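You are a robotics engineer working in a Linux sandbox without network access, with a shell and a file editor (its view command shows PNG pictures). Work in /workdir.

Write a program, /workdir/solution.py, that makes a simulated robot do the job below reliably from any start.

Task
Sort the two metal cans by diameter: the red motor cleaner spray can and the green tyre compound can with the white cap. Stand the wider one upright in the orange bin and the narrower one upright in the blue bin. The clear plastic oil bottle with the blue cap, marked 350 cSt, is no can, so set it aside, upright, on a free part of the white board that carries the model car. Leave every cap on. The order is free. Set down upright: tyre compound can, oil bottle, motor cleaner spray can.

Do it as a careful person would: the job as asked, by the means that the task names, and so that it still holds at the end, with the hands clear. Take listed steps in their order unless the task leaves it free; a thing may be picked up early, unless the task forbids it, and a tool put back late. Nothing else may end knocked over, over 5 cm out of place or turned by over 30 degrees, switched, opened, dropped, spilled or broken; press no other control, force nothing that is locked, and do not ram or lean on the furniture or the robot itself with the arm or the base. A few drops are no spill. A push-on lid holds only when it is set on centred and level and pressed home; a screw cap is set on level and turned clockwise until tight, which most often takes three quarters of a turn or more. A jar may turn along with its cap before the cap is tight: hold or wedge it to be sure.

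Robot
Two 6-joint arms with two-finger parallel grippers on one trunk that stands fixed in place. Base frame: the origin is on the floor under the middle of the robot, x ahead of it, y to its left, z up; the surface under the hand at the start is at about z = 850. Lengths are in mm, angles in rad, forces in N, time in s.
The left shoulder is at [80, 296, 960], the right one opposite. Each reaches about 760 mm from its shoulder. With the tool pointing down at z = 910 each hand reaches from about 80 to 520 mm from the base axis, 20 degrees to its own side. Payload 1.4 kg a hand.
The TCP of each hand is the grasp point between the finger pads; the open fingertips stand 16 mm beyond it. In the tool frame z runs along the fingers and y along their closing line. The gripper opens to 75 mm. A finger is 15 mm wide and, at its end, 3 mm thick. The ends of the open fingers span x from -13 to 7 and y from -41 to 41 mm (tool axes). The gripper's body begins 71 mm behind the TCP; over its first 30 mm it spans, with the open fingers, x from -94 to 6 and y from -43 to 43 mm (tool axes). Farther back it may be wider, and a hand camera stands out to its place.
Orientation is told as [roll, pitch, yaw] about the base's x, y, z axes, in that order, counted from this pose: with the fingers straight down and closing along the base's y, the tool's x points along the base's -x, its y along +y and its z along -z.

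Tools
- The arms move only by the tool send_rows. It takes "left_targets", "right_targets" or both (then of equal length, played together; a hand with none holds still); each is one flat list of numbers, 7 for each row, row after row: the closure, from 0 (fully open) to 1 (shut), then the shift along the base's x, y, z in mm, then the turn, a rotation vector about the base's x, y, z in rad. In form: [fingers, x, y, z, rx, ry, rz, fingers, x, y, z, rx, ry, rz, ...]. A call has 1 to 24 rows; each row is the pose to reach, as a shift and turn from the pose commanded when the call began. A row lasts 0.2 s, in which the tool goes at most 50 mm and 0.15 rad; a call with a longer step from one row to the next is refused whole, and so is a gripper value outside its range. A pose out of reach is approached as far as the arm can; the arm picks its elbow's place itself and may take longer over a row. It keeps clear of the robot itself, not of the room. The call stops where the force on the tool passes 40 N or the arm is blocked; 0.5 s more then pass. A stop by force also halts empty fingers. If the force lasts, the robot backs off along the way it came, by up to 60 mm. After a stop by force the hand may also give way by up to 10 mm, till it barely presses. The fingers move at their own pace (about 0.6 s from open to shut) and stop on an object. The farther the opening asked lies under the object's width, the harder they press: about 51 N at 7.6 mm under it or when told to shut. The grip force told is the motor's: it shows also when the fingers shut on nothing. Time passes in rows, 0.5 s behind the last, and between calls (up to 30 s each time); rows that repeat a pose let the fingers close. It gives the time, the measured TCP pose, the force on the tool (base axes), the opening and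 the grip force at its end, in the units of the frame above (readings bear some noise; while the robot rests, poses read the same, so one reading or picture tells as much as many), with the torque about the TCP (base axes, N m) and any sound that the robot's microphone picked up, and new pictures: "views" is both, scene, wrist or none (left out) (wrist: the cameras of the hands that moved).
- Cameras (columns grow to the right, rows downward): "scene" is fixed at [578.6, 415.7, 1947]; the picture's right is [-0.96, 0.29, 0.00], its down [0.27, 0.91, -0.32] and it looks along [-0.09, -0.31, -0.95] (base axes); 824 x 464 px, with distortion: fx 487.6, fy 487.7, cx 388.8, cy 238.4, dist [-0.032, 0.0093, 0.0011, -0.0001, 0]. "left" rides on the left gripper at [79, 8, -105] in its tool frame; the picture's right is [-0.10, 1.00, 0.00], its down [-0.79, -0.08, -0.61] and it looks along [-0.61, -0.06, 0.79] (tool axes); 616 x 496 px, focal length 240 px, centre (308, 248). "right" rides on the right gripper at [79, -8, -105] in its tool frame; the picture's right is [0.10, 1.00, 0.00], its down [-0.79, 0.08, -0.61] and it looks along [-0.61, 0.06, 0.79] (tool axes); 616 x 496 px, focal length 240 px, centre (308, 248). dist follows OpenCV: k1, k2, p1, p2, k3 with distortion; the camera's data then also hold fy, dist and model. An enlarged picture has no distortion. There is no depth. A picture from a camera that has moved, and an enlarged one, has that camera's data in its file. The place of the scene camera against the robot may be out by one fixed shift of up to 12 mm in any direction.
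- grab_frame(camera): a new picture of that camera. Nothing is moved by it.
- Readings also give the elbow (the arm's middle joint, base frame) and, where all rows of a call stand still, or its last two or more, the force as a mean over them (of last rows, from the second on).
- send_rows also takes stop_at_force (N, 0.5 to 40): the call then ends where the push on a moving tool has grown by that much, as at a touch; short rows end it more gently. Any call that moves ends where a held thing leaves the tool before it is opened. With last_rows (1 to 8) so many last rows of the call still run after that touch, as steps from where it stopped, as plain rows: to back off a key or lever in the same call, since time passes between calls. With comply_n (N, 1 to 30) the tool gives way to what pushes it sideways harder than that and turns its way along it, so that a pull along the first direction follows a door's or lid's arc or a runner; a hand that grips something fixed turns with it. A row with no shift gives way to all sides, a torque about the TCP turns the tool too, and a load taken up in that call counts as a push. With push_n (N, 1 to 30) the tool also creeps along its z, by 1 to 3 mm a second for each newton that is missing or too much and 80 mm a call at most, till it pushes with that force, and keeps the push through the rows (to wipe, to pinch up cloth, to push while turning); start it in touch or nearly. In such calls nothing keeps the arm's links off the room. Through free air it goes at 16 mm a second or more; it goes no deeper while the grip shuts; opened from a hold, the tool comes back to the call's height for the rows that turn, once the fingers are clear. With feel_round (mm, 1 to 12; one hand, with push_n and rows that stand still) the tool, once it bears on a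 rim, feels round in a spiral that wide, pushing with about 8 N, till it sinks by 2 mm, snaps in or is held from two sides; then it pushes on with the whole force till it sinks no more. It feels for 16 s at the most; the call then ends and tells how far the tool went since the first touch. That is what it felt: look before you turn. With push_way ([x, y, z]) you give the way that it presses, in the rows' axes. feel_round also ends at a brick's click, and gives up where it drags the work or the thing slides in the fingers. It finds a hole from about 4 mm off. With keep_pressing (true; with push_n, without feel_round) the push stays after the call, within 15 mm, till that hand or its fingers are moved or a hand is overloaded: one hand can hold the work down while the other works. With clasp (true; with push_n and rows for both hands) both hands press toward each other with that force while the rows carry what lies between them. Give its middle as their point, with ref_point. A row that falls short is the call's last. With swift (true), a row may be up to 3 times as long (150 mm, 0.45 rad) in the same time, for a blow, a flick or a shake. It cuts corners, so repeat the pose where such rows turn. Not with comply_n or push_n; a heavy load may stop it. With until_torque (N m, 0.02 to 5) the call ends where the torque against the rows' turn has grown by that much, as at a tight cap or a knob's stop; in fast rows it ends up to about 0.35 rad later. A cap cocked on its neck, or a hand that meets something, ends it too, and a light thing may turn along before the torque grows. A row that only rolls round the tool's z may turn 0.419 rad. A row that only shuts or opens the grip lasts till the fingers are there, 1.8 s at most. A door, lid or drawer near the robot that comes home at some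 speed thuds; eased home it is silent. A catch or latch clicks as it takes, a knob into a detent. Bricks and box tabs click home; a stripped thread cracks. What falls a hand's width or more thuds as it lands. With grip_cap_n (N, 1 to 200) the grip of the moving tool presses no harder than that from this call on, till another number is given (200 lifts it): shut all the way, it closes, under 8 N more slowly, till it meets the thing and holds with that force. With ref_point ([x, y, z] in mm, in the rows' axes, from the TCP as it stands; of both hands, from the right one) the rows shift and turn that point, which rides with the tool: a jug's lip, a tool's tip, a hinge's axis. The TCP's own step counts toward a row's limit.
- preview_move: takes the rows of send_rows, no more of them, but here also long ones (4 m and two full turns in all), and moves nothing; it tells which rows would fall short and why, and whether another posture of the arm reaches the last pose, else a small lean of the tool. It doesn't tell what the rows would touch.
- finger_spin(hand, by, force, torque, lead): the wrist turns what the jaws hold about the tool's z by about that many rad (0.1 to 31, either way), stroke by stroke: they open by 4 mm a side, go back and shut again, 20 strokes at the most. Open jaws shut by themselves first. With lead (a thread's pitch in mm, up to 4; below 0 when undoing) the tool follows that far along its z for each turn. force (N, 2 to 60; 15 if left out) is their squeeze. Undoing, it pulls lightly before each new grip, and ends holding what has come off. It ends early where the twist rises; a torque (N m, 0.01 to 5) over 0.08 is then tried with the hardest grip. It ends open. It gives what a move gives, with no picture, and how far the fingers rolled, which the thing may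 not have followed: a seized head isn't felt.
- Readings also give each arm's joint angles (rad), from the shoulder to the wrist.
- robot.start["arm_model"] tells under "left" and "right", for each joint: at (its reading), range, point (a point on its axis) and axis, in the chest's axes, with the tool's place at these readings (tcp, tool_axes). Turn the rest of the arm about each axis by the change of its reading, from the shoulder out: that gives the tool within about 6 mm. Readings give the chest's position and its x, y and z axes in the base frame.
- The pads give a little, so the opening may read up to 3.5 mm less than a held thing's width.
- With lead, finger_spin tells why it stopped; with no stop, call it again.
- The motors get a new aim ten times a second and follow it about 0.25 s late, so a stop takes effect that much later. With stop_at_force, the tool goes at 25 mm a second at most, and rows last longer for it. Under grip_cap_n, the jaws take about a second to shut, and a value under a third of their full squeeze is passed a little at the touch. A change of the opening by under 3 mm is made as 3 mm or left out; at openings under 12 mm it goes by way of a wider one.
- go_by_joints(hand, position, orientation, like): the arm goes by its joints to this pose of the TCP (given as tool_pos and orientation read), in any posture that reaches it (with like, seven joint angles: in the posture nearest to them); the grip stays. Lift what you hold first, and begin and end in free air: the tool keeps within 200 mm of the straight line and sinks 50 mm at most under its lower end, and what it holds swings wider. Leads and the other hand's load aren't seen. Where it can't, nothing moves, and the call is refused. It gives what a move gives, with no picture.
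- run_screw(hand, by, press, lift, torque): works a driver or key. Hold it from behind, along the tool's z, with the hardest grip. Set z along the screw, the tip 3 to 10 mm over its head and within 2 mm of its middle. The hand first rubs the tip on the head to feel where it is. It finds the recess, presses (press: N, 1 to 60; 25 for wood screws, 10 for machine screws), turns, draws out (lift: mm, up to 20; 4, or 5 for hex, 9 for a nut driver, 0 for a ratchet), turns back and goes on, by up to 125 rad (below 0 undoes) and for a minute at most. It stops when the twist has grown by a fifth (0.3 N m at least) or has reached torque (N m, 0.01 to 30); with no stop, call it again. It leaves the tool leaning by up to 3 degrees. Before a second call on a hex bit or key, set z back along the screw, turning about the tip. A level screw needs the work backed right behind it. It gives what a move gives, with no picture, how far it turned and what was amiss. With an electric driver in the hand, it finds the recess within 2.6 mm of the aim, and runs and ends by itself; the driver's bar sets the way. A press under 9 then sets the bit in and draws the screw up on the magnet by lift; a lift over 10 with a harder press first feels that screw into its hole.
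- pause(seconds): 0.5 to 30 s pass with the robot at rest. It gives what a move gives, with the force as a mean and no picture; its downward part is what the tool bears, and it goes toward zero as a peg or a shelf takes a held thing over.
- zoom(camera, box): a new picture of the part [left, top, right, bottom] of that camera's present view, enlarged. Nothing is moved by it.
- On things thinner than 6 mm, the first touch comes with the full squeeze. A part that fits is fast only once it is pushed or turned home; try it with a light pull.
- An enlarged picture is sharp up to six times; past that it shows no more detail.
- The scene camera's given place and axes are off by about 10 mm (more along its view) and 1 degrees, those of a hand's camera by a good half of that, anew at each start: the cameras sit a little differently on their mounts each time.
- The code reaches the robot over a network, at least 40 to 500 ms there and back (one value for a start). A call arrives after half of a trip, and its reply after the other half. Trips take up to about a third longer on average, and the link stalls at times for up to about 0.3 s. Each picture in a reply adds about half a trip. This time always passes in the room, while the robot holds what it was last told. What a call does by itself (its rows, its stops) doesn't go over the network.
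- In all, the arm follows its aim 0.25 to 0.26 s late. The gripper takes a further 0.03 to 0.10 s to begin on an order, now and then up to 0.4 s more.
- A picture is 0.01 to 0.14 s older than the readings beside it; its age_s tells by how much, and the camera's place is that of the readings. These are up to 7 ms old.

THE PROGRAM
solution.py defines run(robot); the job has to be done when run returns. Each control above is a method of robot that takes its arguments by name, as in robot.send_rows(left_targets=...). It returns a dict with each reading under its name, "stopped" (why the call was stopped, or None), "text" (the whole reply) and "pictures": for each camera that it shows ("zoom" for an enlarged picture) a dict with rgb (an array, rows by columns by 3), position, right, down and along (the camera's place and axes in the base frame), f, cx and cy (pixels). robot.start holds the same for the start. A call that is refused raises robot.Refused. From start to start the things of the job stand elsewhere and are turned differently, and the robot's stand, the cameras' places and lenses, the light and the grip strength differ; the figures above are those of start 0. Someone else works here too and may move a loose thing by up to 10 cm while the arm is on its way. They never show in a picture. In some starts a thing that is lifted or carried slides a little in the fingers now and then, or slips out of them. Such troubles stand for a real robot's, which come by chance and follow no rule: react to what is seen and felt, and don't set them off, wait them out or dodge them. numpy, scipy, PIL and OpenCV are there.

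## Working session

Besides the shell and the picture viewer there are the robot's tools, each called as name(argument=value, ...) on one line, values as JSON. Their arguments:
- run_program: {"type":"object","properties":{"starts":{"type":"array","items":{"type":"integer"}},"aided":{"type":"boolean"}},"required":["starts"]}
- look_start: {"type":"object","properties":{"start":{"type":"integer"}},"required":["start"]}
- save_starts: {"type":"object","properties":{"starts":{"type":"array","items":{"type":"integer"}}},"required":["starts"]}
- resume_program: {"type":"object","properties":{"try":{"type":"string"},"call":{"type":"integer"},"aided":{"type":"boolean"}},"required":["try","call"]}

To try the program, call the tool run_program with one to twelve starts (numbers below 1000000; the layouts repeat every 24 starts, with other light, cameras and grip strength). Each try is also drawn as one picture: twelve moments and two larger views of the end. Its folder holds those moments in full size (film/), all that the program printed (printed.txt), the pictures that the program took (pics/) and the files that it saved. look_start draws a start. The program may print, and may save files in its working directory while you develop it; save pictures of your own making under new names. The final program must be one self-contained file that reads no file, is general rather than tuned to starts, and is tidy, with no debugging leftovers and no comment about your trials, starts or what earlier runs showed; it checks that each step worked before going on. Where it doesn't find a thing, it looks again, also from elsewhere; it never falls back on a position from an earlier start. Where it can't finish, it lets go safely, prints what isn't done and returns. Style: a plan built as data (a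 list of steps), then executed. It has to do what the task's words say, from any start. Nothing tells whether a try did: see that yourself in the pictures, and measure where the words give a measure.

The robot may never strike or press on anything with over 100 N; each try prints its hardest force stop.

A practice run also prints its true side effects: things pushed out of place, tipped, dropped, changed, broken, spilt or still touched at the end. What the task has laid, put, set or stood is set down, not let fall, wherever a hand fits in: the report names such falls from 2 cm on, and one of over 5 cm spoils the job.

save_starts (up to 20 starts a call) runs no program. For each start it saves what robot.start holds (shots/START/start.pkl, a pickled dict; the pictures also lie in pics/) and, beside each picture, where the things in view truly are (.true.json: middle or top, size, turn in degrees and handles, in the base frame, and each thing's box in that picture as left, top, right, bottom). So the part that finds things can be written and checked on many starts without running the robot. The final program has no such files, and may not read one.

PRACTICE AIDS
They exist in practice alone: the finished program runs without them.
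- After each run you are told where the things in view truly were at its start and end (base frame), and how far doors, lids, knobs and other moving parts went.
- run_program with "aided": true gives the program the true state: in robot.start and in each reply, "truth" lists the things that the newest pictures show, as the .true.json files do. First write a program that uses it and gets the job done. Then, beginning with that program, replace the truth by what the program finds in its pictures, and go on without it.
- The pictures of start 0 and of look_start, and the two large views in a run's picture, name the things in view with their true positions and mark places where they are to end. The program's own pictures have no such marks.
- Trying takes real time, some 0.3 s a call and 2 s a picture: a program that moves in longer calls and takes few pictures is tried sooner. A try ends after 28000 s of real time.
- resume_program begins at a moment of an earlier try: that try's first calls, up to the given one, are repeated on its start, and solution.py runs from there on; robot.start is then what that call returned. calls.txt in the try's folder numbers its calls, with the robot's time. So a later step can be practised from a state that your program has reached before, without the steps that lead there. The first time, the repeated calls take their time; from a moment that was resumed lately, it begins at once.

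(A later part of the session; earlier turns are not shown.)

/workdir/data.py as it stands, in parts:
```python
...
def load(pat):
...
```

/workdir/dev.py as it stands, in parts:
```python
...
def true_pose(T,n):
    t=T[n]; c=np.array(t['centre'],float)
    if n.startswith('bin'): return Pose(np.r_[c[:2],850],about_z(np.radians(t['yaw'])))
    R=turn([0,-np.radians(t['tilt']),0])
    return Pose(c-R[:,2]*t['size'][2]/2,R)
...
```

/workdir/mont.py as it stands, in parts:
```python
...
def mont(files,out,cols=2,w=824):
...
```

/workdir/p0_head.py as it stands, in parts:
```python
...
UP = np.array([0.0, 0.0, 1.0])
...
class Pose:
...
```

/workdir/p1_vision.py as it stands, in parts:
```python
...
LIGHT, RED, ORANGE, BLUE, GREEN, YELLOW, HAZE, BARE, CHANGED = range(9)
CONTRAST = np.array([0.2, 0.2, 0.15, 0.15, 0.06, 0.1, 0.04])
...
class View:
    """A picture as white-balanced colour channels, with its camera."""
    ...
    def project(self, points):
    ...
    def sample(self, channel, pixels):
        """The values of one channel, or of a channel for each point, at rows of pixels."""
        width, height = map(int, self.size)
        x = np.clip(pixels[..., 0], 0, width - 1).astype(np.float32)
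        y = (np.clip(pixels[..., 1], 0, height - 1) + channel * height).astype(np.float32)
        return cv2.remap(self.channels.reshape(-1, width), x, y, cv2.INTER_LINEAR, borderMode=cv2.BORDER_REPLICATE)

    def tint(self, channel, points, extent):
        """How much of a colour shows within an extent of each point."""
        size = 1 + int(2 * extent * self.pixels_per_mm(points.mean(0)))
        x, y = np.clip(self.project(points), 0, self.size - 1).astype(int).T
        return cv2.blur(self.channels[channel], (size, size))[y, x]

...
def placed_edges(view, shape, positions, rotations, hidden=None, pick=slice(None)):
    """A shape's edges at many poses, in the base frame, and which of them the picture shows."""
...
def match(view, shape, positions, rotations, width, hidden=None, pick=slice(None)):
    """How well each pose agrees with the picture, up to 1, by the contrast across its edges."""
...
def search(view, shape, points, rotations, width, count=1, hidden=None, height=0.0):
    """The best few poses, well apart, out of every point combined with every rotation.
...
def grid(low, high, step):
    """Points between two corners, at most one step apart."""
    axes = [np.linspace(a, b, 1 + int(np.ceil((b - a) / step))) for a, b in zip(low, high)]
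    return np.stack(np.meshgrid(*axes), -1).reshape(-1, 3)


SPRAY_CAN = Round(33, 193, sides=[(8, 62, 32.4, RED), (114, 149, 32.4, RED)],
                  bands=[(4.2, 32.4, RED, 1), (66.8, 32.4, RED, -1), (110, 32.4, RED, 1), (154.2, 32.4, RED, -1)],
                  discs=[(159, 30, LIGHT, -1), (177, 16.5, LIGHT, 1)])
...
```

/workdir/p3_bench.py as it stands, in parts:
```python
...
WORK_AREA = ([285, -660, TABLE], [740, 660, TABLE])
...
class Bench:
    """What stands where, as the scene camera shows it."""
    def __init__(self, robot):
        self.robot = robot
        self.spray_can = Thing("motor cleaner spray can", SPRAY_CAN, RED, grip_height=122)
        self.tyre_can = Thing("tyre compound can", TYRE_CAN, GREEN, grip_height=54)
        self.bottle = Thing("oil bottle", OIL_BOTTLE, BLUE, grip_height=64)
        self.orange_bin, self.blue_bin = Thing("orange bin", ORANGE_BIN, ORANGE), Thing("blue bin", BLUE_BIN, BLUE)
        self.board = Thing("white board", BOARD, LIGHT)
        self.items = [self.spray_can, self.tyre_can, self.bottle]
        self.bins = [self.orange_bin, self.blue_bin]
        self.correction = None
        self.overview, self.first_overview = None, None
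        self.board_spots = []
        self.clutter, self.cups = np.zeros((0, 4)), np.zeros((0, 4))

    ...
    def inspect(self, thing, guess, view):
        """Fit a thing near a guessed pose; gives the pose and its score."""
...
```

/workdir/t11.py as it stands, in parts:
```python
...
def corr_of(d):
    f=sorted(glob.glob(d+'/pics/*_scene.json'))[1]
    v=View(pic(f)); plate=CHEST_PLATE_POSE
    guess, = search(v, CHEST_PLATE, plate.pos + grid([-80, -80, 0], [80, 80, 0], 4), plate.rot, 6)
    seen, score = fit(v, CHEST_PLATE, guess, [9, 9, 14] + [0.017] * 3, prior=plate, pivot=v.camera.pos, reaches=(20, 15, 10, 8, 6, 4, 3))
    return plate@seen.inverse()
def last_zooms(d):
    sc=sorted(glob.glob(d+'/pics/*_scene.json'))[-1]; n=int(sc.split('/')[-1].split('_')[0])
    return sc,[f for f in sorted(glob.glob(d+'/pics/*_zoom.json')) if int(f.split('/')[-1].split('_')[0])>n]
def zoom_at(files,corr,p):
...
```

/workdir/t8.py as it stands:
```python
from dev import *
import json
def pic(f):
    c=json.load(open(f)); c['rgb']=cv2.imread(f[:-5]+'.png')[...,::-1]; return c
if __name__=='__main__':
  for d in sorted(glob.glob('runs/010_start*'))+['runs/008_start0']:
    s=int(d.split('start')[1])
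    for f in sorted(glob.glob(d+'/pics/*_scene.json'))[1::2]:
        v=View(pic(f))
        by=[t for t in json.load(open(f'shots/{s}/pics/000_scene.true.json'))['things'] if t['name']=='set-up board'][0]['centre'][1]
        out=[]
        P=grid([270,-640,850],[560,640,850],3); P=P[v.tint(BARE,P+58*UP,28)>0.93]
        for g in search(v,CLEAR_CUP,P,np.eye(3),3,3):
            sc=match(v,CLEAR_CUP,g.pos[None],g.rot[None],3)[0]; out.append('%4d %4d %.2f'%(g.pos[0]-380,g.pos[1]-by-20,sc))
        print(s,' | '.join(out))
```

run_program(starts=[1,9,12,13,14,15,16,17], aided=true)

```text
start 1: the program ran to its end; ended at 248 s after 174 calls; force stops 0; side effects: none; picture: runs/012_start1/film.png
truly, at the start (base frame, mm): tyre compound can middle [527.0, -30.0, 897.0], turned -90.0 degrees; parts bin middle [376.0, -67.0, 875.0], turned 18.0 degrees; damper oil bottle middle [516.0, 64.0, 905.0], turned -11.0 degrees; set-up board middle [808.0, 150.0, 860.0], turned -90.0 degrees; motor cleaner can middle [499.0, 293.0, 939.0], turned 123.0 degrees; parts bin middle [441.0, 436.0, 875.0], turned 74.0 degrees; measuring cup middle [380.0, 170.0, 879.0], turned -90.0 degrees; spray button middle [499.0, 293.0, 1037.0], slid to -0.0 (shut 0.0, open 3.0); dusting brush middle [638.0, -344.0, 858.0], turned -20.0 degrees; spur gear middle [660.0, -204.0, 859.0], turned -90.0 degrees; parts tray middle [660.0, -180.0, 863.0], turned -90.0 degrees; tools drawer middle [481.0, -450.0, 652.0], slid to 0.0 (shut 0.0, open 380.0); dauber cap middle [526.0, -30.0, 907.0], turned -90.0 degrees; spur gear middle [660.0, -154.0, 859.0], turned -90.0 degrees; oil bottle cap middle [516.0, 64.0, 955.0], turned -11.0 degrees; rear axle middle [649.0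, 142.0, 904.0], turned to 0.0 degrees (shut 0.0, open 360.0)
truly, at the end (base frame, mm): tyre compound can middle [527.0, -30.0, 897.0], turned -90.0 degrees; parts bin middle [376.0, -67.0, 875.0], turned 18.0 degrees; damper oil bottle middle [651.0, 250.0, 922.0], turned 16.0 degrees; set-up board middle [808.0, 150.0, 860.0], turned -90.0 degrees; motor cleaner can middle [447.0, 436.0, 943.0], turned 143.0 degrees; parts bin middle [443.0, 437.0, 875.0], turned 74.0 degrees; spray button middle [447.0, 436.0, 1041.0], slid to -0.0 (shut 0.0, open 3.0)
truly, parts that move: spray button slides from 0 (shut) to 3 (open) mm: -0 at the start, -0 to -0 on the way, -0 at the end; tools drawer slides from 0 (shut) to 380 (open) mm: 0 at the start, 0 to 0 on the way, 0 at the end; rear axle turns from 0 (shut) to 360 (open) degrees: 0 at the start, 0 to 0 on the way, 0 at the end; wheel hub turns from 0 (shut) to 360 (open) degrees: 0 at the start, 0 to 0 on the way, 0 at the end; pinion gear turns from 0 (shut) to 360 (open) degrees: -0 at the start, -0 to -0 on the way, -0 at the end; lap timer reset key slides from 0 (shut) to 1 (open) mm: -0 at the start, -0 to -0 on the way, -0 at the end; warmer heat dial turns from 0 (shut) to 140 (open) degrees: 0 at the start, 0 to 0 on the way, 0 at the end
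Setback: the tyre compound can is not where it was.
Setback: the tyre compound can is not where it was.
Setback: the tyre compound can is not where it was.
Setback: the tyre compound can is not where it was.
Setback: the tyre compound can is not where it was.
Setback: the tyre compound can is not where it was.
Done: the motor cleaner spray can (67 mm across) stands in its place, the orange bin.
NOT done: the tyre compound can does not stand in its place.
Done: the oil bottle (40 mm across) stands in its place, the white board.

start 9: the program ran to its end; ended at 169 s after 130 calls; force stops 0; side effects: none; picture: runs/012_start9/film.png
truly, at the start (base frame, mm): tyre compound can middle [527.0, -280.0, 897.0], turned -90.0 degrees; parts bin middle [370.0, -381.0, 875.0], turned -129.0 degrees; damper oil bottle middle [456.0, -164.0, 905.0], turned -28.0 degrees; set-up board middle [808.0, -100.0, 860.0], turned -90.0 degrees; motor cleaner can middle [512.0, -16.0, 939.0], turned -44.0 degrees; parts bin middle [356.0, 131.0, 875.0], turned -111.0 degrees; battery pack middle [650.0, 320.0, 862.0], turned -83.0 degrees; lap timer reset key middle [658.0, 477.0, 866.0], slid to -0.0 (shut 0.0, open 1.0); battery pack middle [718.0, 275.0, 862.0], turned -86.0 degrees; lap timer start key middle [658.0, 503.0, 866.0], slid to -0.0 (shut 0.0, open 1.0); pocket lap timer middle [670.0, 490.0, 859.0], turned -90.0 degrees; tools drawer middle [481.0, -700.0, 652.0], slid to 0.0 (shut 0.0, open 380.0); cleaning swab middle [715.0, 152.0, 855.0], turned -22.0 degrees; spray button middle [512.0, -16.0, 1037.0], slid to -0.0 (shut 0.0, open 3.0); measuring cup middle [380.0, -80.0, 879.0], turned -90.0 degrees; battery pack middle [785.0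, 270.0, 862.0], turned -93.0 degrees
truly, at the end (base frame, mm): tyre compound can middle [374.0, -378.0, 899.0], turned -59.0 degrees; parts bin middle [372.0, -381.0, 875.0], turned -129.0 degrees; damper oil bottle middle [652.0, -209.0, 922.0], turned -50.0 degrees; set-up board middle [808.0, -100.0, 860.0], turned -90.0 degrees; motor cleaner can middle [360.0, 133.0, 943.0], turned -22.0 degrees; parts bin middle [357.0, 132.0, 875.0], turned -112.0 degrees; dauber cap middle [374.0, -378.0, 909.0], turned -59.0 degrees; spray button middle [360.0, 133.0, 1041.0], slid to -0.0 (shut 0.0, open 3.0)
truly, parts that move: lap timer reset key slides from 0 (shut) to 1 (open) mm: -0 at the start, -0 to -0 on the way, -0 at the end; lap timer start key slides from 0 (shut) to 1 (open) mm: -0 at the start, -0 to -0 on the way, -0 at the end; tools drawer slides from 0 (shut) to 380 (open) mm: 0 at the start, 0 to 0 on the way, 0 at the end; spray button slides from 0 (shut) to 3 (open) mm: -0 at the start, -0 to -0 on the way, -0 at the end; rear axle turns from 0 (shut) to 360 (open) degrees: 0 at the start, 0 to 0 on the way, 0 at the end; wheel hub turns from 0 (shut) to 360 (open) degrees: 0 at the start, 0 to 0 on the way, 0 at the end; pinion gear turns from 0 (shut) to 360 (open) degrees: -0 at the start, -0 to -0 on the way, -0 at the end
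Done: the motor cleaner spray can (67 mm across) stands in its place, the orange bin.
Done: the tyre compound can (52 mm across) stands in its place, the blue bin.
Done: the oil bottle (38 mm across) stands in its place, the white board.

start 12: the program ran to its end; ended at 254 s after 182 calls; force stops 0; side effects: none; picture: runs/012_start12/film.png
truly, at the start (base frame, mm): tyre compound can middle [527.0, 20.0, 897.0], turned -90.0 degrees; parts bin middle [390.0, -107.0, 875.0], turned -140.0 degrees; damper oil bottle middle [391.0, 156.0, 905.0], turned -113.0 degrees; set-up board middle [808.0, 200.0, 860.0], turned -90.0 degrees; motor cleaner can middle [519.0, 275.0, 941.0], turned 98.0 degrees; parts bin middle [400.0, 450.0, 875.0], turned 167.0 degrees; measuring cup middle [380.0, 220.0, 879.0], turned -90.0 degrees; oil bottle cap middle [391.0, 156.0, 955.0], turned -113.0 degrees; dusting brush middle [638.0, -294.0, 858.0], turned -20.0 degrees; spray button middle [514.0, 275.0, 1038.0], slid to -0.0 (shut 0.0, open 3.0); tools drawer middle [481.0, -400.0, 652.0], slid to 0.0 (shut 0.0, open 380.0); spur gear middle [660.0, -154.0, 859.0], turned -90.0 degrees; parts tray middle [660.0, -130.0, 863.0], turned -90.0 degrees; spur gear middle [660.0, -104.0, 859.0], turned -90.0 degrees; dauber cap middle [526.0, 20.0, 907.0], turned -90.0 degrees; rear axle middle [649.0, 192.0, 904.0], turned to 0.0 degrees (shut 0.0, open 360.0)
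truly, at the end (base frame, mm): tyre compound can middle [527.0, 20.0, 897.0], turned -90.0 degrees; parts bin middle [390.0, -107.0, 875.0], turned -140.0 degrees; damper oil bottle middle [656.0, 303.0, 922.0], turned -92.0 degrees; set-up board middle [808.0, 200.0, 860.0], turned -90.0 degrees; motor cleaner can middle [407.0, 453.0, 943.0], turned 121.0 degrees; parts bin middle [403.0, 451.0, 875.0], turned 167.0 degrees; spray button middle [407.0, 453.0, 1041.0], slid to -0.0 (shut 0.0, open 3.0)
truly, parts that move: spray button slides from 0 (shut) to 3 (open) mm: -0 at the start, -0 to -0 on the way, -0 at the end; tools drawer slides from 0 (shut) to 380 (open) mm: 0 at the start, 0 to 0 on the way, 0 at the end; rear axle turns from 0 (shut) to 360 (open) degrees: 0 at the start, 0 to 0 on the way, 0 at the end; wheel hub turns from 0 (shut) to 360 (open) degrees: 0 at the start, 0 to 0 on the way, 0 at the end; pinion gear turns from 0 (shut) to 360 (open) degrees: -0 at the start, -0 to -0 on the way, -0 at the end; warmer heat dial turns from 0 (shut) to 140 (open) degrees: 0 at the start, 0 to 0 on the way, 0 at the end
Setback: the tyre compound can is not where it was.
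Setback: the tyre compound can is not where it was.
Setback: the tyre compound can is not where it was.
Setback: the tyre compound can is not where it was.
Setback: the tyre compound can is not where it was.
Setback: the tyre compound can is not where it was.
Done: the motor cleaner spray can (68 mm across) stands in its place, the orange bin.
NOT done: the tyre compound can does not stand in its place.
Done: the oil bottle (38 mm across) stands in its place, the white board.

start 13: the program ran to its end; ended at 457 s after 288 calls; force stops 0; side effects: none; picture: runs/012_start13/film.png
truly, at the start (base frame, mm): tyre compound can middle [527.0, -80.0, 897.0], turned -90.0 degrees; parts bin middle [405.0, -169.0, 875.0], turned -163.0 degrees; damper oil bottle middle [458.0, 21.0, 905.0], turned 113.0 degrees; set-up board middle [808.0, 100.0, 860.0], turned -90.0 degrees; motor cleaner can middle [509.0, 158.0, 939.0], turned 13.0 degrees; parts bin middle [444.0, 315.0, 875.0], turned 109.0 degrees; measuring cup middle [380.0, 120.0, 879.0], turned -90.0 degrees; spray button middle [509.0, 158.0, 1037.0], slid to -0.0 (shut 0.0, open 3.0); dauber cap middle [526.0, -80.0, 907.0], turned -90.0 degrees; oil bottle cap middle [458.0, 21.0, 955.0], turned 113.0 degrees; tools drawer middle [481.0, -500.0, 652.0], slid to 0.0 (shut 0.0, open 380.0); spur gear middle [660.0, -254.0, 859.0], turned -90.0 degrees; dusting brush middle [638.0, -394.0, 858.0], turned -20.0 degrees; parts tray middle [660.0, -230.0, 863.0], turned -90.0 degrees; spur gear middle [660.0, -204.0, 859.0], turned -90.0 degrees; rear axle middle [649.0, 92.0, 904.0], turned to 0.0 degrees (shut 0.0, open 360.0)
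truly, at the end (base frame, mm): tyre compound can middle [527.0, -80.0, 897.0], turned -90.0 degrees; parts bin middle [405.0, -169.0, 875.0], turned -163.0 degrees; damper oil bottle middle [653.0, 203.0, 922.0], turned 125.0 degrees; set-up board middle [808.0, 100.0, 860.0], turned -90.0 degrees; motor cleaner can middle [451.0, 315.0, 943.0], turned 47.0 degrees; parts bin middle [446.0, 315.0, 875.0], turned 109.0 degrees; spray button middle [451.0, 315.0, 1041.0], slid to -0.0 (shut 0.0, open 3.0)
truly, parts that move: spray button slides from 0 (shut) to 3 (open) mm: -0 at the start, -0 to -0 on the way, -0 at the end; tools drawer slides from 0 (shut) to 380 (open) mm: 0 at the start, 0 to 0 on the way, 0 at the end; rear axle turns from 0 (shut) to 360 (open) degrees: 0 at the start, 0 to 0 on the way, 0 at the end; tie rod turns from -15 (shut) to 15 (open) degrees: 0 at the start, 0 to 0 on the way, 0 at the end; wheel hub turns from 0 (shut) to 360 (open) degrees: 0 at the start, 0 to 0 on the way, 0 at the end; lap timer reset key slides from 0 (shut) to 1 (open) mm: -0 at the start, -0 to -0 on the way, -0 at the end; pinion gear turns from 0 (shut) to 360 (open) degrees: -0 at the start, -0 to -0 on the way, -0 at the end
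Setback: the motor cleaner spray can slipped out of the hand.
Setback: the tyre compound can is not where it was.
Setback: the tyre compound can is not where it was.
Setback: the tyre compound can is not where it was.
Setback: the tyre compound can is not where it was.
Setback: the tyre compound can is not where it was.
Setback: the tyre compound can is not where it was.
Done: the motor cleaner spray can (67 mm across) stands in its place, the orange bin.
NOT done: the tyre compound can does not stand in its place.
Done: the oil bottle (38 mm across) stands in its place, the white board.

start 14: the program ran to its end; ended at 201 s after 143 calls; force stops 0; side effects: none; picture: runs/012_start14/film.png
truly, at the start (base frame, mm): tyre compound can middle [527.0, 20.0, 897.0], turned -90.0 degrees; parts bin middle [415.0, -76.0, 875.0], turned -98.0 degrees; damper oil bottle middle [377.0, 144.0, 905.0], turned -164.0 degrees; set-up board middle [808.0, 200.0, 860.0], turned -90.0 degrees; motor cleaner can middle [497.0, 244.0, 939.0], turned 169.0 degrees; parts bin middle [418.0, 483.0, 875.0], turned 118.0 degrees; measuring cup middle [380.0, 220.0, 879.0], turned -90.0 degrees; oil bottle cap middle [377.0, 144.0, 955.0], turned -164.0 degrees; spray button middle [497.0, 244.0, 1037.0], slid to -0.0 (shut 0.0, open 3.0); dusting brush middle [638.0, -294.0, 858.0], turned -20.0 degrees; tools drawer middle [481.0, -400.0, 652.0], slid to 0.0 (shut 0.0, open 380.0); spur gear middle [660.0, -154.0, 859.0], turned -90.0 degrees; parts tray middle [660.0, -130.0, 863.0], turned -90.0 degrees; spur gear middle [660.0, -104.0, 859.0], turned -90.0 degrees; dauber cap middle [526.0, 20.0, 907.0], turned -90.0 degrees; rear axle middle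 [649.0, 192.0, 904.0], turned to 0.0 degrees (shut 0.0, open 360.0)
truly, at the end (base frame, mm): tyre compound can middle [419.0, -80.0, 899.0], turned -130.0 degrees; parts bin middle [418.0, -78.0, 875.0], turned -98.0 degrees; damper oil bottle middle [655.0, 305.0, 922.0], turned -138.0 degrees; set-up board middle [808.0, 200.0, 860.0], turned -90.0 degrees; motor cleaner can middle [420.0, 483.0, 943.0], turned -156.0 degrees; parts bin middle [420.0, 484.0, 875.0], turned 118.0 degrees; spray button middle [420.0, 483.0, 1041.0], slid to -0.0 (shut 0.0, open 3.0)
truly, parts that move: spray button slides from 0 (shut) to 3 (open) mm: -0 at the start, -0 to -0 on the way, -0 at the end; tools drawer slides from 0 (shut) to 380 (open) mm: 0 at the start, 0 to 0 on the way, 0 at the end; rear axle turns from 0 (shut) to 360 (open) degrees: 0 at the start, 0 to 0 on the way, 0 at the end; wheel hub turns from 0 (shut) to 360 (open) degrees: 0 at the start, 0 to 0 on the way, 0 at the end; pinion gear turns from 0 (shut) to 360 (open) degrees: -0 at the start, -0 to -0 on the way, -0 at the end; lap timer reset key slides from 0 (shut) to 1 (open) mm: -0 at the start, -0 to -0 on the way, -0 at the end
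Done: the motor cleaner spray can (67 mm across) stands in its place, the orange bin.
Done: the tyre compound can (52 mm across) stands in its place, the blue bin.
Done: the oil bottle (39 mm across) stands in its place, the white board.

start 15: the program ran to its end; ended at 293 s after 261 calls; force stops 0; side effects: none; picture: runs/012_start15/film.png
truly, at the start (base frame, mm): tyre compound can middle [527.0, -280.0, 897.0], turned -90.0 degrees; parts bin middle [360.0, -208.0, 875.0], turned 3.0 degrees; damper oil bottle middle [499.0, -213.0, 905.0], turned 81.0 degrees; set-up board middle [808.0, -100.0, 860.0], turned -90.0 degrees; motor cleaner can middle [516.0, -14.0, 939.0], turned 81.0 degrees; parts bin middle [339.0, 164.0, 875.0], turned 77.0 degrees; dauber cap middle [526.0, -280.0, 907.0], turned -90.0 degrees; oil bottle cap middle [499.0, -213.0, 955.0], turned 81.0 degrees; battery pack middle [650.0, 320.0, 862.0], turned -83.0 degrees; spur gear middle [660.0, -404.0, 859.0], turned -90.0 degrees; parts tray middle [660.0, -430.0, 863.0], turned -90.0 degrees; lap timer reset key middle [658.0, 477.0, 866.0], slid to -0.0 (shut 0.0, open 1.0); battery pack middle [718.0, 275.0, 862.0], turned -86.0 degrees; measuring cup middle [380.0, -80.0, 879.0], turned -90.0 degrees; lap timer start key middle [658.0, 503.0, 866.0], slid to -0.0 (shut 0.0, open 1.0); dusting brush middle [638.0, -594.0, 858.0], turned -20.0 degrees
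truly, at the end (base frame, mm): tyre compound can middle [527.0, -280.0, 897.0], turned -90.0 degrees; parts bin middle [360.0, -208.0, 875.0], turned 3.0 degrees; damper oil bottle middle [659.0, -204.0, 922.0], turned 74.0 degrees; set-up board middle [808.0, -100.0, 860.0], turned -90.0 degrees; motor cleaner can middle [340.0, 167.0, 943.0], turned 103.0 degrees; parts bin middle [340.0, 165.0, 875.0], turned 76.0 degrees; spray button middle [340.0, 167.0, 1041.0], slid to -0.0 (shut 0.0, open 3.0)
truly, parts that move: lap timer reset key slides from 0 (shut) to 1 (open) mm: -0 at the start, -0 to -0 on the way, -0 at the end; lap timer start key slides from 0 (shut) to 1 (open) mm: -0 at the start, -0 to -0 on the way, -0 at the end; spray button slides from 0 (shut) to 3 (open) mm: -0 at the start, -0 to -0 on the way, -0 at the end; wheel hub turns from 0 (shut) to 360 (open) degrees: 0 at the start, 0 to 0 on the way, 0 at the end; rear axle turns from 0 (shut) to 360 (open) degrees: 0 at the start, 0 to 0 on the way, 0 at the end; pinion gear turns from 0 (shut) to 360 (open) degrees: -0 at the start, -0 to -0 on the way, -0 at the end
Setback: the tyre compound can is not where it was.
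Setback: the tyre compound can is not where it was.
Setback: the tyre compound can is not where it was.
Setback: the tyre compound can is not where it was.
Setback: the tyre compound can is not where it was.
Setback: the tyre compound can is not where it was.
Done: the motor cleaner spray can (66 mm across) stands in its place, the orange bin.
NOT done: the tyre compound can does not stand in its place.
Done: the oil bottle (38 mm across) stands in its place, the white board.

start 16: the program ran to its end; ended at 239 s after 175 calls; force stops 0; side effects: none; picture: runs/012_start16/film.png
truly, at the start (base frame, mm): tyre compound can middle [527.0, -280.0, 897.0], turned -90.0 degrees; parts bin middle [344.0, -276.0, 875.0], turned -49.0 degrees; damper oil bottle middle [413.0, -142.0, 905.0], turned 2.0 degrees; set-up board middle [808.0, -100.0, 860.0], turned -90.0 degrees; motor cleaner can middle [494.0, 2.0, 939.0], turned -169.0 degrees; parts bin middle [380.0, 142.0, 875.0], turned 154.0 degrees; battery pack middle [650.0, 320.0, 862.0], turned -83.0 degrees; battery pack middle [718.0, 275.0, 862.0], turned -86.0 degrees; lap timer start key middle [658.0, 503.0, 866.0], slid to -0.0 (shut 0.0, open 1.0); pocket lap timer middle [670.0, 490.0, 859.0], turned -90.0 degrees; tools drawer middle [481.0, -700.0, 652.0], slid to 0.0 (shut 0.0, open 380.0); cleaning swab middle [715.0, 152.0, 855.0], turned -22.0 degrees; dusting brush middle [638.0, -594.0, 858.0], turned -20.0 degrees; measuring cup middle [380.0, -80.0, 879.0], turned -90.0 degrees; battery pack middle [785.0, 270.0, 862.0], turned -93.0 degrees; dauber cap middle [526.0, -280.0, 907.0], turned -90.0 degrees
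truly, at the end (base frame, mm): tyre compound can middle [527.0, -280.0, 897.0], turned -90.0 degrees; parts bin middle [344.0, -276.0, 875.0], turned -49.0 degrees; damper oil bottle middle [674.0, -203.0, 922.0], turned -9.0 degrees; set-up board middle [808.0, -100.0, 860.0], turned -90.0 degrees; motor cleaner can middle [386.0, 141.0, 943.0], turned -158.0 degrees; parts bin middle [382.0, 141.0, 875.0], turned 154.0 degrees
truly, parts that move: lap timer start key slides from 0 (shut) to 1 (open) mm: -0 at the start, -0 to -0 on the way, -0 at the end; tools drawer slides from 0 (shut) to 380 (open) mm: 0 at the start, 0 to 0 on the way, 0 at the end; wheel hub turns from 0 (shut) to 360 (open) degrees: 0 at the start, 0 to 0 on the way, 0 at the end; rear axle turns from 0 (shut) to 360 (open) degrees: 0 at the start, 0 to 0 on the way, 0 at the end; pinion gear turns from 0 (shut) to 360 (open) degrees: -0 at the start, -0 to -0 on the way, -0 at the end; spray button slides from 0 (shut) to 3 (open) mm: -0 at the start, -0 to -0 on the way, -0 at the end
Done: the motor cleaner spray can (67 mm across) stands in its place, the orange bin.
NOT done: the tyre compound can does not stand in its place.
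Done: the oil bottle (39 mm across) stands in its place, the white board.

start 17: the program ran to its end; ended at 274 s after 206 calls; force stops 0; side effects: none; picture: runs/012_start17/film.png
truly, at the start (base frame, mm): tyre compound can middle [527.0, -80.0, 897.0], turned -90.0 degrees; parts bin middle [338.0, -171.0, 875.0], turned -89.0 degrees; damper oil bottle middle [530.0, 116.0, 905.0], turned -114.0 degrees; set-up board middle [808.0, 100.0, 860.0], turned -90.0 degrees; motor cleaner can middle [517.0, 254.0, 939.0], turned 78.0 degrees; parts bin middle [376.0, 320.0, 875.0], turned -27.0 degrees; dauber cap middle [526.0, -80.0, 907.0], turned -90.0 degrees; spray button middle [517.0, 254.0, 1037.0], slid to -0.0 (shut 0.0, open 3.0); spur gear middle [660.0, -254.0, 859.0], turned -90.0 degrees; dusting brush middle [638.0, -394.0, 858.0], turned -20.0 degrees; parts tray middle [660.0, -230.0, 863.0], turned -90.0 degrees; spur gear middle [660.0, -204.0, 859.0], turned -90.0 degrees; measuring cup middle [380.0, 120.0, 879.0], turned -90.0 degrees; battery pack middle [650.0, 520.0, 862.0], turned -83.0 degrees; oil bottle cap middle [530.0, 116.0, 955.0], turned -114.0 degrees; battery pack middle [718.0, 475.0, 862.0], turned -86.0 degrees
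truly, at the end (base frame, mm): tyre compound can middle [342.0, -166.0, 899.0], turned -34.0 degrees; parts bin middle [341.0, -170.0, 875.0], turned -89.0 degrees; damper oil bottle middle [659.0, 210.0, 922.0], turned -91.0 degrees; set-up board middle [808.0, 100.0, 860.0], turned -90.0 degrees; motor cleaner can middle [383.0, 321.0, 943.0], turned 77.0 degrees; parts bin middle [378.0, 320.0, 875.0], turned -27.0 degrees; spray button middle [383.0, 321.0, 1041.0], slid to -0.0 (shut 0.0, open 3.0); dauber cap middle [342.0, -166.0, 909.0], turned -34.0 degrees
truly, parts that move: spray button slides from 0 (shut) to 3 (open) mm: -0 at the start, -0 to -0 on the way, -0 at the end; rear axle turns from 0 (shut) to 360 (open) degrees: 0 at the start, 0 to 0 on the way, 0 at the end; wheel hub turns from 0 (shut) to 360 (open) degrees: 0 at the start, 0 to 0 on the way, 0 at the end; pinion gear turns from 0 (shut) to 360 (open) degrees: -0 at the start, -0 to -0 on the way, -0 at the end
Done: the motor cleaner spray can (66 mm across) stands in its place, the orange bin.
Done: the tyre compound can (54 mm across) stands in its place, the blue bin.
Done: the oil bottle (37 mm across) stands in its place, the white board.
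```

```bash
cd /workdir && for s in 1 12 13 15 16; do echo == $s; grep 'tyre' runs/012_start$s/trace.txt | grep -v '^truth\|^step' | head -7 | cut -c1-120; done
```

```text
== 1
inspect tyre compound can [671.35 107.36 866.97] [-0.  0.  1.] 0.17
inspect tyre compound can [659.43 518.11 849.98] [0.01 0.   1.  ] 0.28
inspect tyre compound can [662.65 160.4  866.98] [-0. -0.  1.] 0.24
inspect tyre compound can [ 768.41 -453.23  875.96] [-1. -0.  0.] 0.17
inspect tyre compound can [ 724.39 -406.29  875.99] [ 0. -1.  0.] 0.29
inspect tyre compound can [ 692.14 -453.4   876.11] [ 1.  0. -0.] 0.17
inspect tyre compound can [ 723.47 -421.29  864.55] [ 0.05 -0.75  0.66] 0.48
== 12
inspect tyre compound can [640.08 366.36 850.02] [-0.03  0.02  1.  ] 0.24
inspect tyre compound can [620.82 632.16 850.05] [0.03 0.02 1.  ] 0.12
inspect tyre compound can [629.1  586.96 849.99] [0.02 0.   1.  ] 0.01
inspect tyre compound can [ 769.66 -412.78  875.95] [-1.    0.02  0.  ] 0.23
inspect tyre compound can [ 735.73 -359.29  876.19] [ 0.01 -1.   -0.01] 0.26
inspect tyre compound can [ 691.02 -402.33  875.87] [ 0.99 -0.16  0.  ] 0.21
inspect tyre compound can [ 733.78 -368.44  866.55] [-0.01 -0.86  0.5 ] 0.47
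== 13
inspect tyre compound can [671.91  97.08 849.98] [0.02 0.01 1.  ] 0.22
inspect tyre compound can [673.06  47.47 849.99] [-0.01 -0.    1.  ] 0.22
inspect tyre compound can [ 647.26 -107.37  850.  ] [-0.    0.01  1.  ] 0.25
inspect tyre compound can [ 767.45 -498.24  876.1 ] [-1.  0. -0.] 0.19
inspect tyre compound can [ 725.4  -457.57  876.03] [-0. -1. -0.] 0.27
inspect tyre compound can [ 690.78 -508.52  875.93] [ 1. -0.  0.] 0.21
inspect tyre compound can [ 725.24 -460.49  878.56] [-0.01 -0.92  0.39] 0.41
== 15
inspect tyre compound can [ 670.94 -383.54  850.03] [-0.02 -0.06  1.  ] 0.27
inspect tyre compound can [ 642.78 -390.42  849.99] [0.01 0.05 1.  ] 0.27
inspect tyre compound can [ 654.79 -126.79  850.  ] [0.02 0.   1.  ] 0.21
inspect tyre compound can [ 650.1  -433.35  876.06] [ 0.  1. -0.] 0.27
inspect tyre compound can [ 695.8  -402.63  876.  ] [-0.84  0.55 -0.  ] 0.14
inspect tyre compound can [728.26 -86.05 876.07] [ 0.06 -1.   -0.  ] 0.15
inspect tyre compound can [ 641.13 -425.86  885.55] [0.01 0.97 0.23] 0.11
== 16
inspect tyre compound can [ 671.42 -140.41  866.99] [ 0.   -0.01  1.  ] 0.21
inspect tyre compound can [671.91 -49.42 867.01] [0.01 0.   1.  ] 0.03
inspect tyre compound can [ 660.27 -107.36  866.99] [-0.  0.  1.] 0.18
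inspect tyre compound can [ 689.49 -305.    875.98] [-1.    0.01  0.  ] 0.21
inspect tyre compound can [ 648.14 -309.4   876.07] [-0.02  1.   -0.  ] 0.17
inspect tyre compound can [ 660.42 -273.7   875.99] [ 0.01 -1.    0.  ] 0.15
inspect tyre compound can [ 697.02 -290.91  874.34] [-0.71 -0.52  0.47] 0.15
```

```bash
cd /workdir && cat > ds.py <<'E'
from t11 import *
import functools
NAME={'motor cleaner can':'spray_can','tyre compound can':'tyre_can','damper oil bottle':'bottle'}
def truth_of(things):
    T={}
    for t in things: T[t['name'] if t['name']!='parts bin' else 'bin%d'%round(t['centre'][1])]=t
    out={NAME[n]:true_pose(T,n) for n in NAME if n in T}
    b=sorted((k for k in T if k.startswith('bin')),key=lambda k:T[k]['centre'][1])
    if len(b)==2: out['blue_bin'],out['orange_bin']=(true_pose(T,k) for k in b)
    if 'set-up board' in T: out['board']=Pose(np.r_[T['set-up board']['centre'][:2],850.])
    return out
_C=pickle.load(open('corr.pkl','rb')) if os.path.exists('corr.pkl') else {}
def corr(d):
    if d not in _C:
        c=corr_of(d); _C[d]=(c.pos,c.rot); pickle.dump(_C,open('corr.pkl','wb'))
    return Pose(*_C[d])
def firsts():
    seen=set()
    for d in sorted(glob.glob('runs/0[1-9]*_start*'))[::-1]+['runs/008_start0','runs/007_start2']:
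        s=int(d.split('start')[1])
        if s in seen or len(glob.glob(d+'/pics/*_scene.json'))<2: continue
        f=f'shots/{s}/pics/000_scene.true.json'
        if not os.path.exists(f):
            f=f'shots/{s%24}/pics/000_scene.true.json'
        seen.add(s)
        yield s,d,View(pic(sorted(glob.glob(d+'/pics/*_scene.json'))[1]),corr(d)),truth_of(json.load(open(f))['things'])
E
cat > t12.py <<'E'
from ds import *
ims=[]
for s,d,v,T in firsts():
    out=[]
    for n in ('spray_can','tyre_can','bottle'):
        B=Bench(None); th=getattr(B,n); sh=th.shape
        P=grid(*WORK_AREA,3); t=v.tint(th.colour,P+0.6*sh.height*UP,0.7*sh.radius+15)
        near=np.linalg.norm((P-T[n].pos)[:,:2],axis=1)<12
        rank=(t>t[near].min()).sum()
        sc=match(v,sh,P[near],np.tile(np.eye(3),(near.sum(),1,1)),3).max()
        Q=P[np.argsort(-t)[:13000]]; Q=Q[np.linalg.norm((Q-T[n].pos)[:,:2],axis=1)>30]
        f=match(v,sh,Q,np.tile(np.eye(3),(len(Q),1,1)),3).max()
        out.append('%6d %.2f %.2f'%(rank,sc,f))
    print('%3d'%s,' | '.join(out))
    x,y=v.project(T['tyre_can'].pos+50*UP).astype(int)
    ims.append(cv2.resize(np.hstack([v.data['rgb'][y-25:y+25,x-25:x+25,::-1],np.repeat(np.clip(v.channels[GREEN][y-25:y+25,x-25:x+25,None]*2500,0,255),3,2).astype(np.uint8)]),None,fx=3,fy=3,interpolation=cv2.INTER_CUBIC))
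mont(ims,'v/a.png',5,300)
E
python3 t12.py
```

```text
  9   1263 0.77 0.27 |   8013 0.18 0.24 |   3094 0.79 0.39
 17    860 0.30 0.15 |   1164 0.32 0.25 |   5501 0.46 0.31
 16   5326 0.72 0.37 |  32034 0.38 0.31 |   3154 0.69 0.35
 15   2086 0.42 0.35 |  32739 0.73 0.38 |   4193 0.78 0.36
 14   3591 0.72 0.29 |  20279 0.16 0.17 |   8971 0.77 0.44
 13   2983 0.74 0.32 |  31193 0.48 0.30 |   5660 0.76 0.38
 12   3305 0.78 0.27 |  20904 0.16 0.25 |   9440 0.77 0.51
  1   1438 0.67 0.40 |   2089 0.20 0.33 |   7195 0.83 0.51
  7   1704 0.20 0.13 |   8657 0.69 0.29 |   3131 0.78 0.38
  5   1083 0.51 0.16 |   9602 0.66 0.24 |   2732 0.79 0.38
  3   1682 0.47 0.33 |   8583 0.21 0.14 |   3229 0.47 0.33
  8   1845 0.74 0.25 |  26236 0.15 0.12 |   2771 0.51 0.36
  6    855 0.38 0.15 |  23627 0.68 0.26 |   5490 0.78 0.39
  4   6380 0.78 0.25 |  21698 0.53 0.27 |   8004 0.75 0.37
  2   2120 0.47 0.42 |  25429 0.67 0.31 |   2766 0.77 0.40
  0   2499 0.74 0.28 |   2477 0.19 0.29 |   8472 0.63 0.56
```

View /workdir/v/a.png

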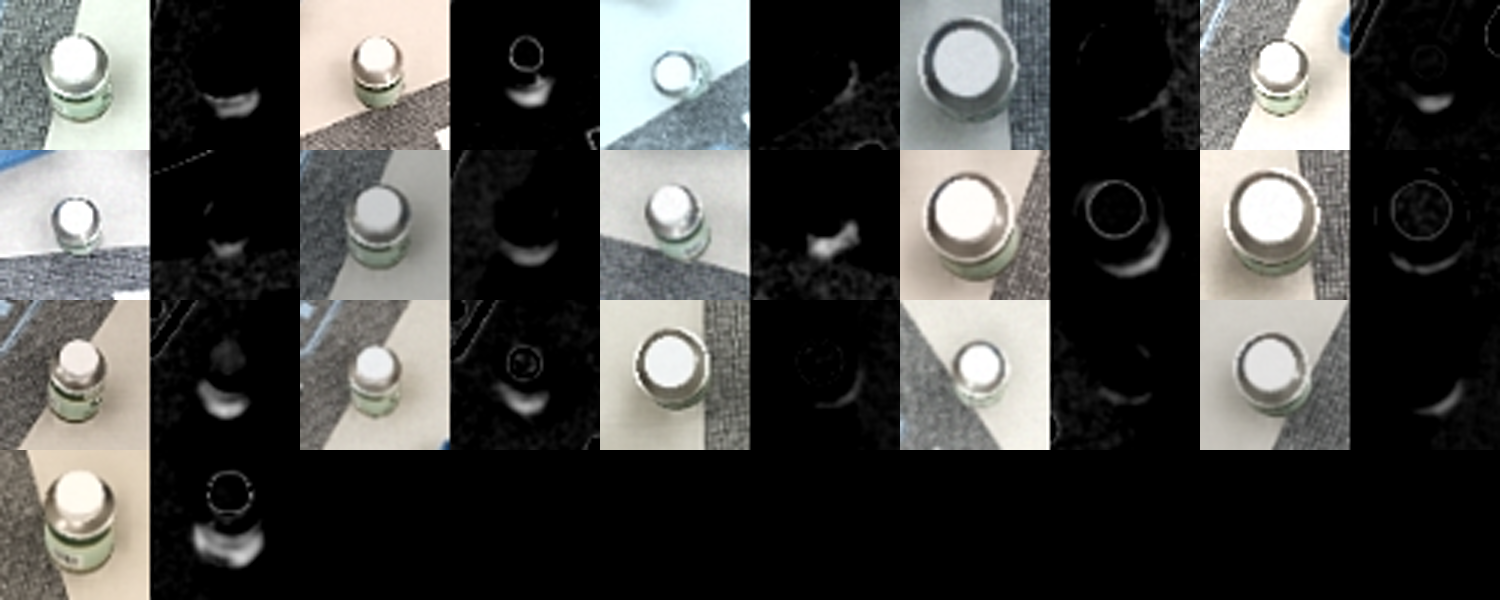

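```bash
cd /workdir && cat > t12.py <<'E'
from ds import *
import copy
def top(sh):
    t=copy.copy(sh); k=sh.rows[:,2]>0; t.rows=sh.rows[k]; t.channel=sh.channel[k]; return t
for s,d,v,T in firsts():
    out=[]
    for n in ('spray_can','tyre_can','bottle'):
        B=Bench(None); th=getattr(B,n)
        P=grid(*WORK_AREA,3)
        for sh in (th.shape,top(th.shape)):
            G=search(v,sh,P,np.eye(3),3,8)
            sc=[match(v,sh,g.pos[None],g.rot[None],3)[0] for g in G]
            ok=[i for i,g in enumerate(G) if np.linalg.norm((g.pos-T[n].pos)[:2])<22]
            i=ok[0] if ok else None
            out.append('%s %.2f/%.2f'%('-' if i is None else i,0 if i is None else sc[i],max(x for j,x in enumerate(sc) if j!=i)))
    print('%3d'%s,' | '.join(out))
E
python3 t12.py
```

```text
  9 0 0.77/0.27 | 0 0.85/0.47 | 4 0.18/0.24 | 1 0.36/0.38 | 0 0.79/0.39 | 0 0.92/0.51
 17 1 0.30/0.43 | 2 0.39/0.48 | 0 0.40/0.25 | 0 0.45/0.42 | 0 0.46/0.31 | 0 0.89/0.58
 16 0 0.72/0.37 | 0 0.79/0.41 | 0 0.38/0.31 | 0 0.42/0.34 | 0 0.69/0.35 | 0 0.81/0.48
 15 1 0.42/0.47 | 0 0.89/0.53 | 0 0.73/0.38 | 0 0.80/0.52 | 0 0.78/0.36 | 0 0.91/0.54
 14 0 0.72/0.29 | 0 0.79/0.44 | - 0.00/0.21 | 0 0.40/0.30 | 0 0.77/0.44 | 0 0.89/0.54
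 13 0 0.74/0.43 | 0 0.81/0.47 | 0 0.48/0.30 | 0 0.53/0.33 | 0 0.76/0.38 | 0 0.89/0.55
 12 0 0.78/0.27 | 0 0.86/0.47 | - 0.00/0.28 | 0 0.42/0.40 | 0 0.77/0.51 | 0 0.90/0.67
  1 0 0.67/0.41 | 0 0.73/0.57 | - 0.00/0.33 | 0 0.43/0.37 | 0 0.83/0.51 | 0 0.91/0.59
  7 - 0.00/0.37 | 4 0.36/0.41 | 0 0.69/0.29 | 0 0.75/0.36 | 0 0.78/0.38 | 0 0.91/0.59
  5 0 0.51/0.49 | 0 0.85/0.53 | 0 0.66/0.24 | 0 0.73/0.34 | 0 0.79/0.38 | 0 0.92/0.57
  3 0 0.47/0.33 | 0 0.86/0.45 | 1 0.21/0.21 | 0 0.41/0.35 | 0 0.47/0.33 | 0 0.91/0.76
  8 0 0.74/0.25 | 0 0.82/0.44 | - 0.00/0.28 | 0 0.37/0.34 | 0 0.51/0.36 | 0 0.89/0.67
  6 1 0.38/0.43 | 0 0.65/0.47 | 0 0.68/0.26 | 0 0.75/0.33 | 0 0.78/0.39 | 0 0.91/0.62
  4 0 0.78/0.41 | 0 0.86/0.45 | 0 0.53/0.27 | 0 0.59/0.30 | 0 0.75/0.37 | 0 0.88/0.57
  2 0 0.47/0.42 | 0 0.85/0.46 | 0 0.67/0.31 | 0 0.74/0.46 | 0 0.77/0.40 | 0 0.90/0.63
  0 0 0.74/0.46 | 0 0.82/0.50 | - 0.00/0.34 | 3 0.34/0.42 | 0 0.63/0.56 | 0 0.92/0.65
```

```bash
cd /workdir && cat > t13.py <<'E'
from ds import *
ims=[]
for s,d,v,T in firsts():
    if s not in (7,17,6,15): continue
    zs=sorted(glob.glob(d+'/pics/*_zoom.json'))[:14]
    z=zoom_at(zs,corr(d),T['spray_can'].pos+95*UP)
    B=Bench(None); p,sc=B.inspect(B.spray_can,T['spray_can'],z)
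    P,N,_,seen=(x[0] for x in placed_edges(z,SPRAY_CAN,p.pos[None],p.rot[None])); ch=SPRAY_CAN.channel
    a=np.tanh((z.sample(ch,z.project(P+2*N)[None])-z.sample(ch,z.project(P-2*N)[None]))[0]/CONTRAST[ch])
    R=SPRAY_CAN.rows; out={}
    for i in np.flatnonzero(seen):
        k='side%d'%(R[i,0]>100) if abs(R[i,3])==1 else ('disc' if R[i,2]>0 else 'band')+'%d'%R[i,0]
        out.setdefault(k,[]).append(a[i])
    print(s,round(sc,2),{k:(len(x),round(float(np.mean(x)),2)) for k,x in out.items()})
    x,y=z.project(p.pos+95*UP).astype(int); w=150; sl=np.s_[max(y-w,0):y+w,max(x-w,0):x+w]
    ims+=[z.data['rgb'][sl][...,::-1],np.repeat(np.clip(z.channels[RED][sl][...,None]*500,0,255),3,2).astype(np.uint8)]
mont(ims,'v/a.png',4,330)
E
python3 t13.py
```

```text
17 0.48 {'side0': (26, 0.38), 'side1': (20, 0.35), 'band4': (9, 0.7), 'band66': (9, 0.81), 'band110': (9, 0.8), 'band154': (9, 0.8), 'disc159': (24, 0.67), 'disc177': (24, 0.23)}
15 0.55 {'side0': (26, 0.32), 'side1': (20, 0.22), 'band4': (9, 0.38), 'band66': (9, 0.52), 'band110': (9, 0.53), 'band154': (9, 0.53), 'disc159': (24, 0.99), 'disc177': (24, 0.95)}
7 0.52 {'side0': (26, 0.55), 'side1': (20, 0.36), 'band4': (9, 0.69), 'band66': (9, 0.77), 'band110': (9, 0.75), 'band154': (9, 0.73), 'disc159': (24, 0.75), 'disc177': (24, 0.27)}
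6 0.5 {'side0': (26, 0.34), 'side1': (20, 0.44), 'band4': (9, 0.6), 'band66': (9, 0.66), 'band110': (9, 0.81), 'band154': (9, 0.89), 'disc159': (24, 0.79), 'disc177': (24, 0.23)}
```

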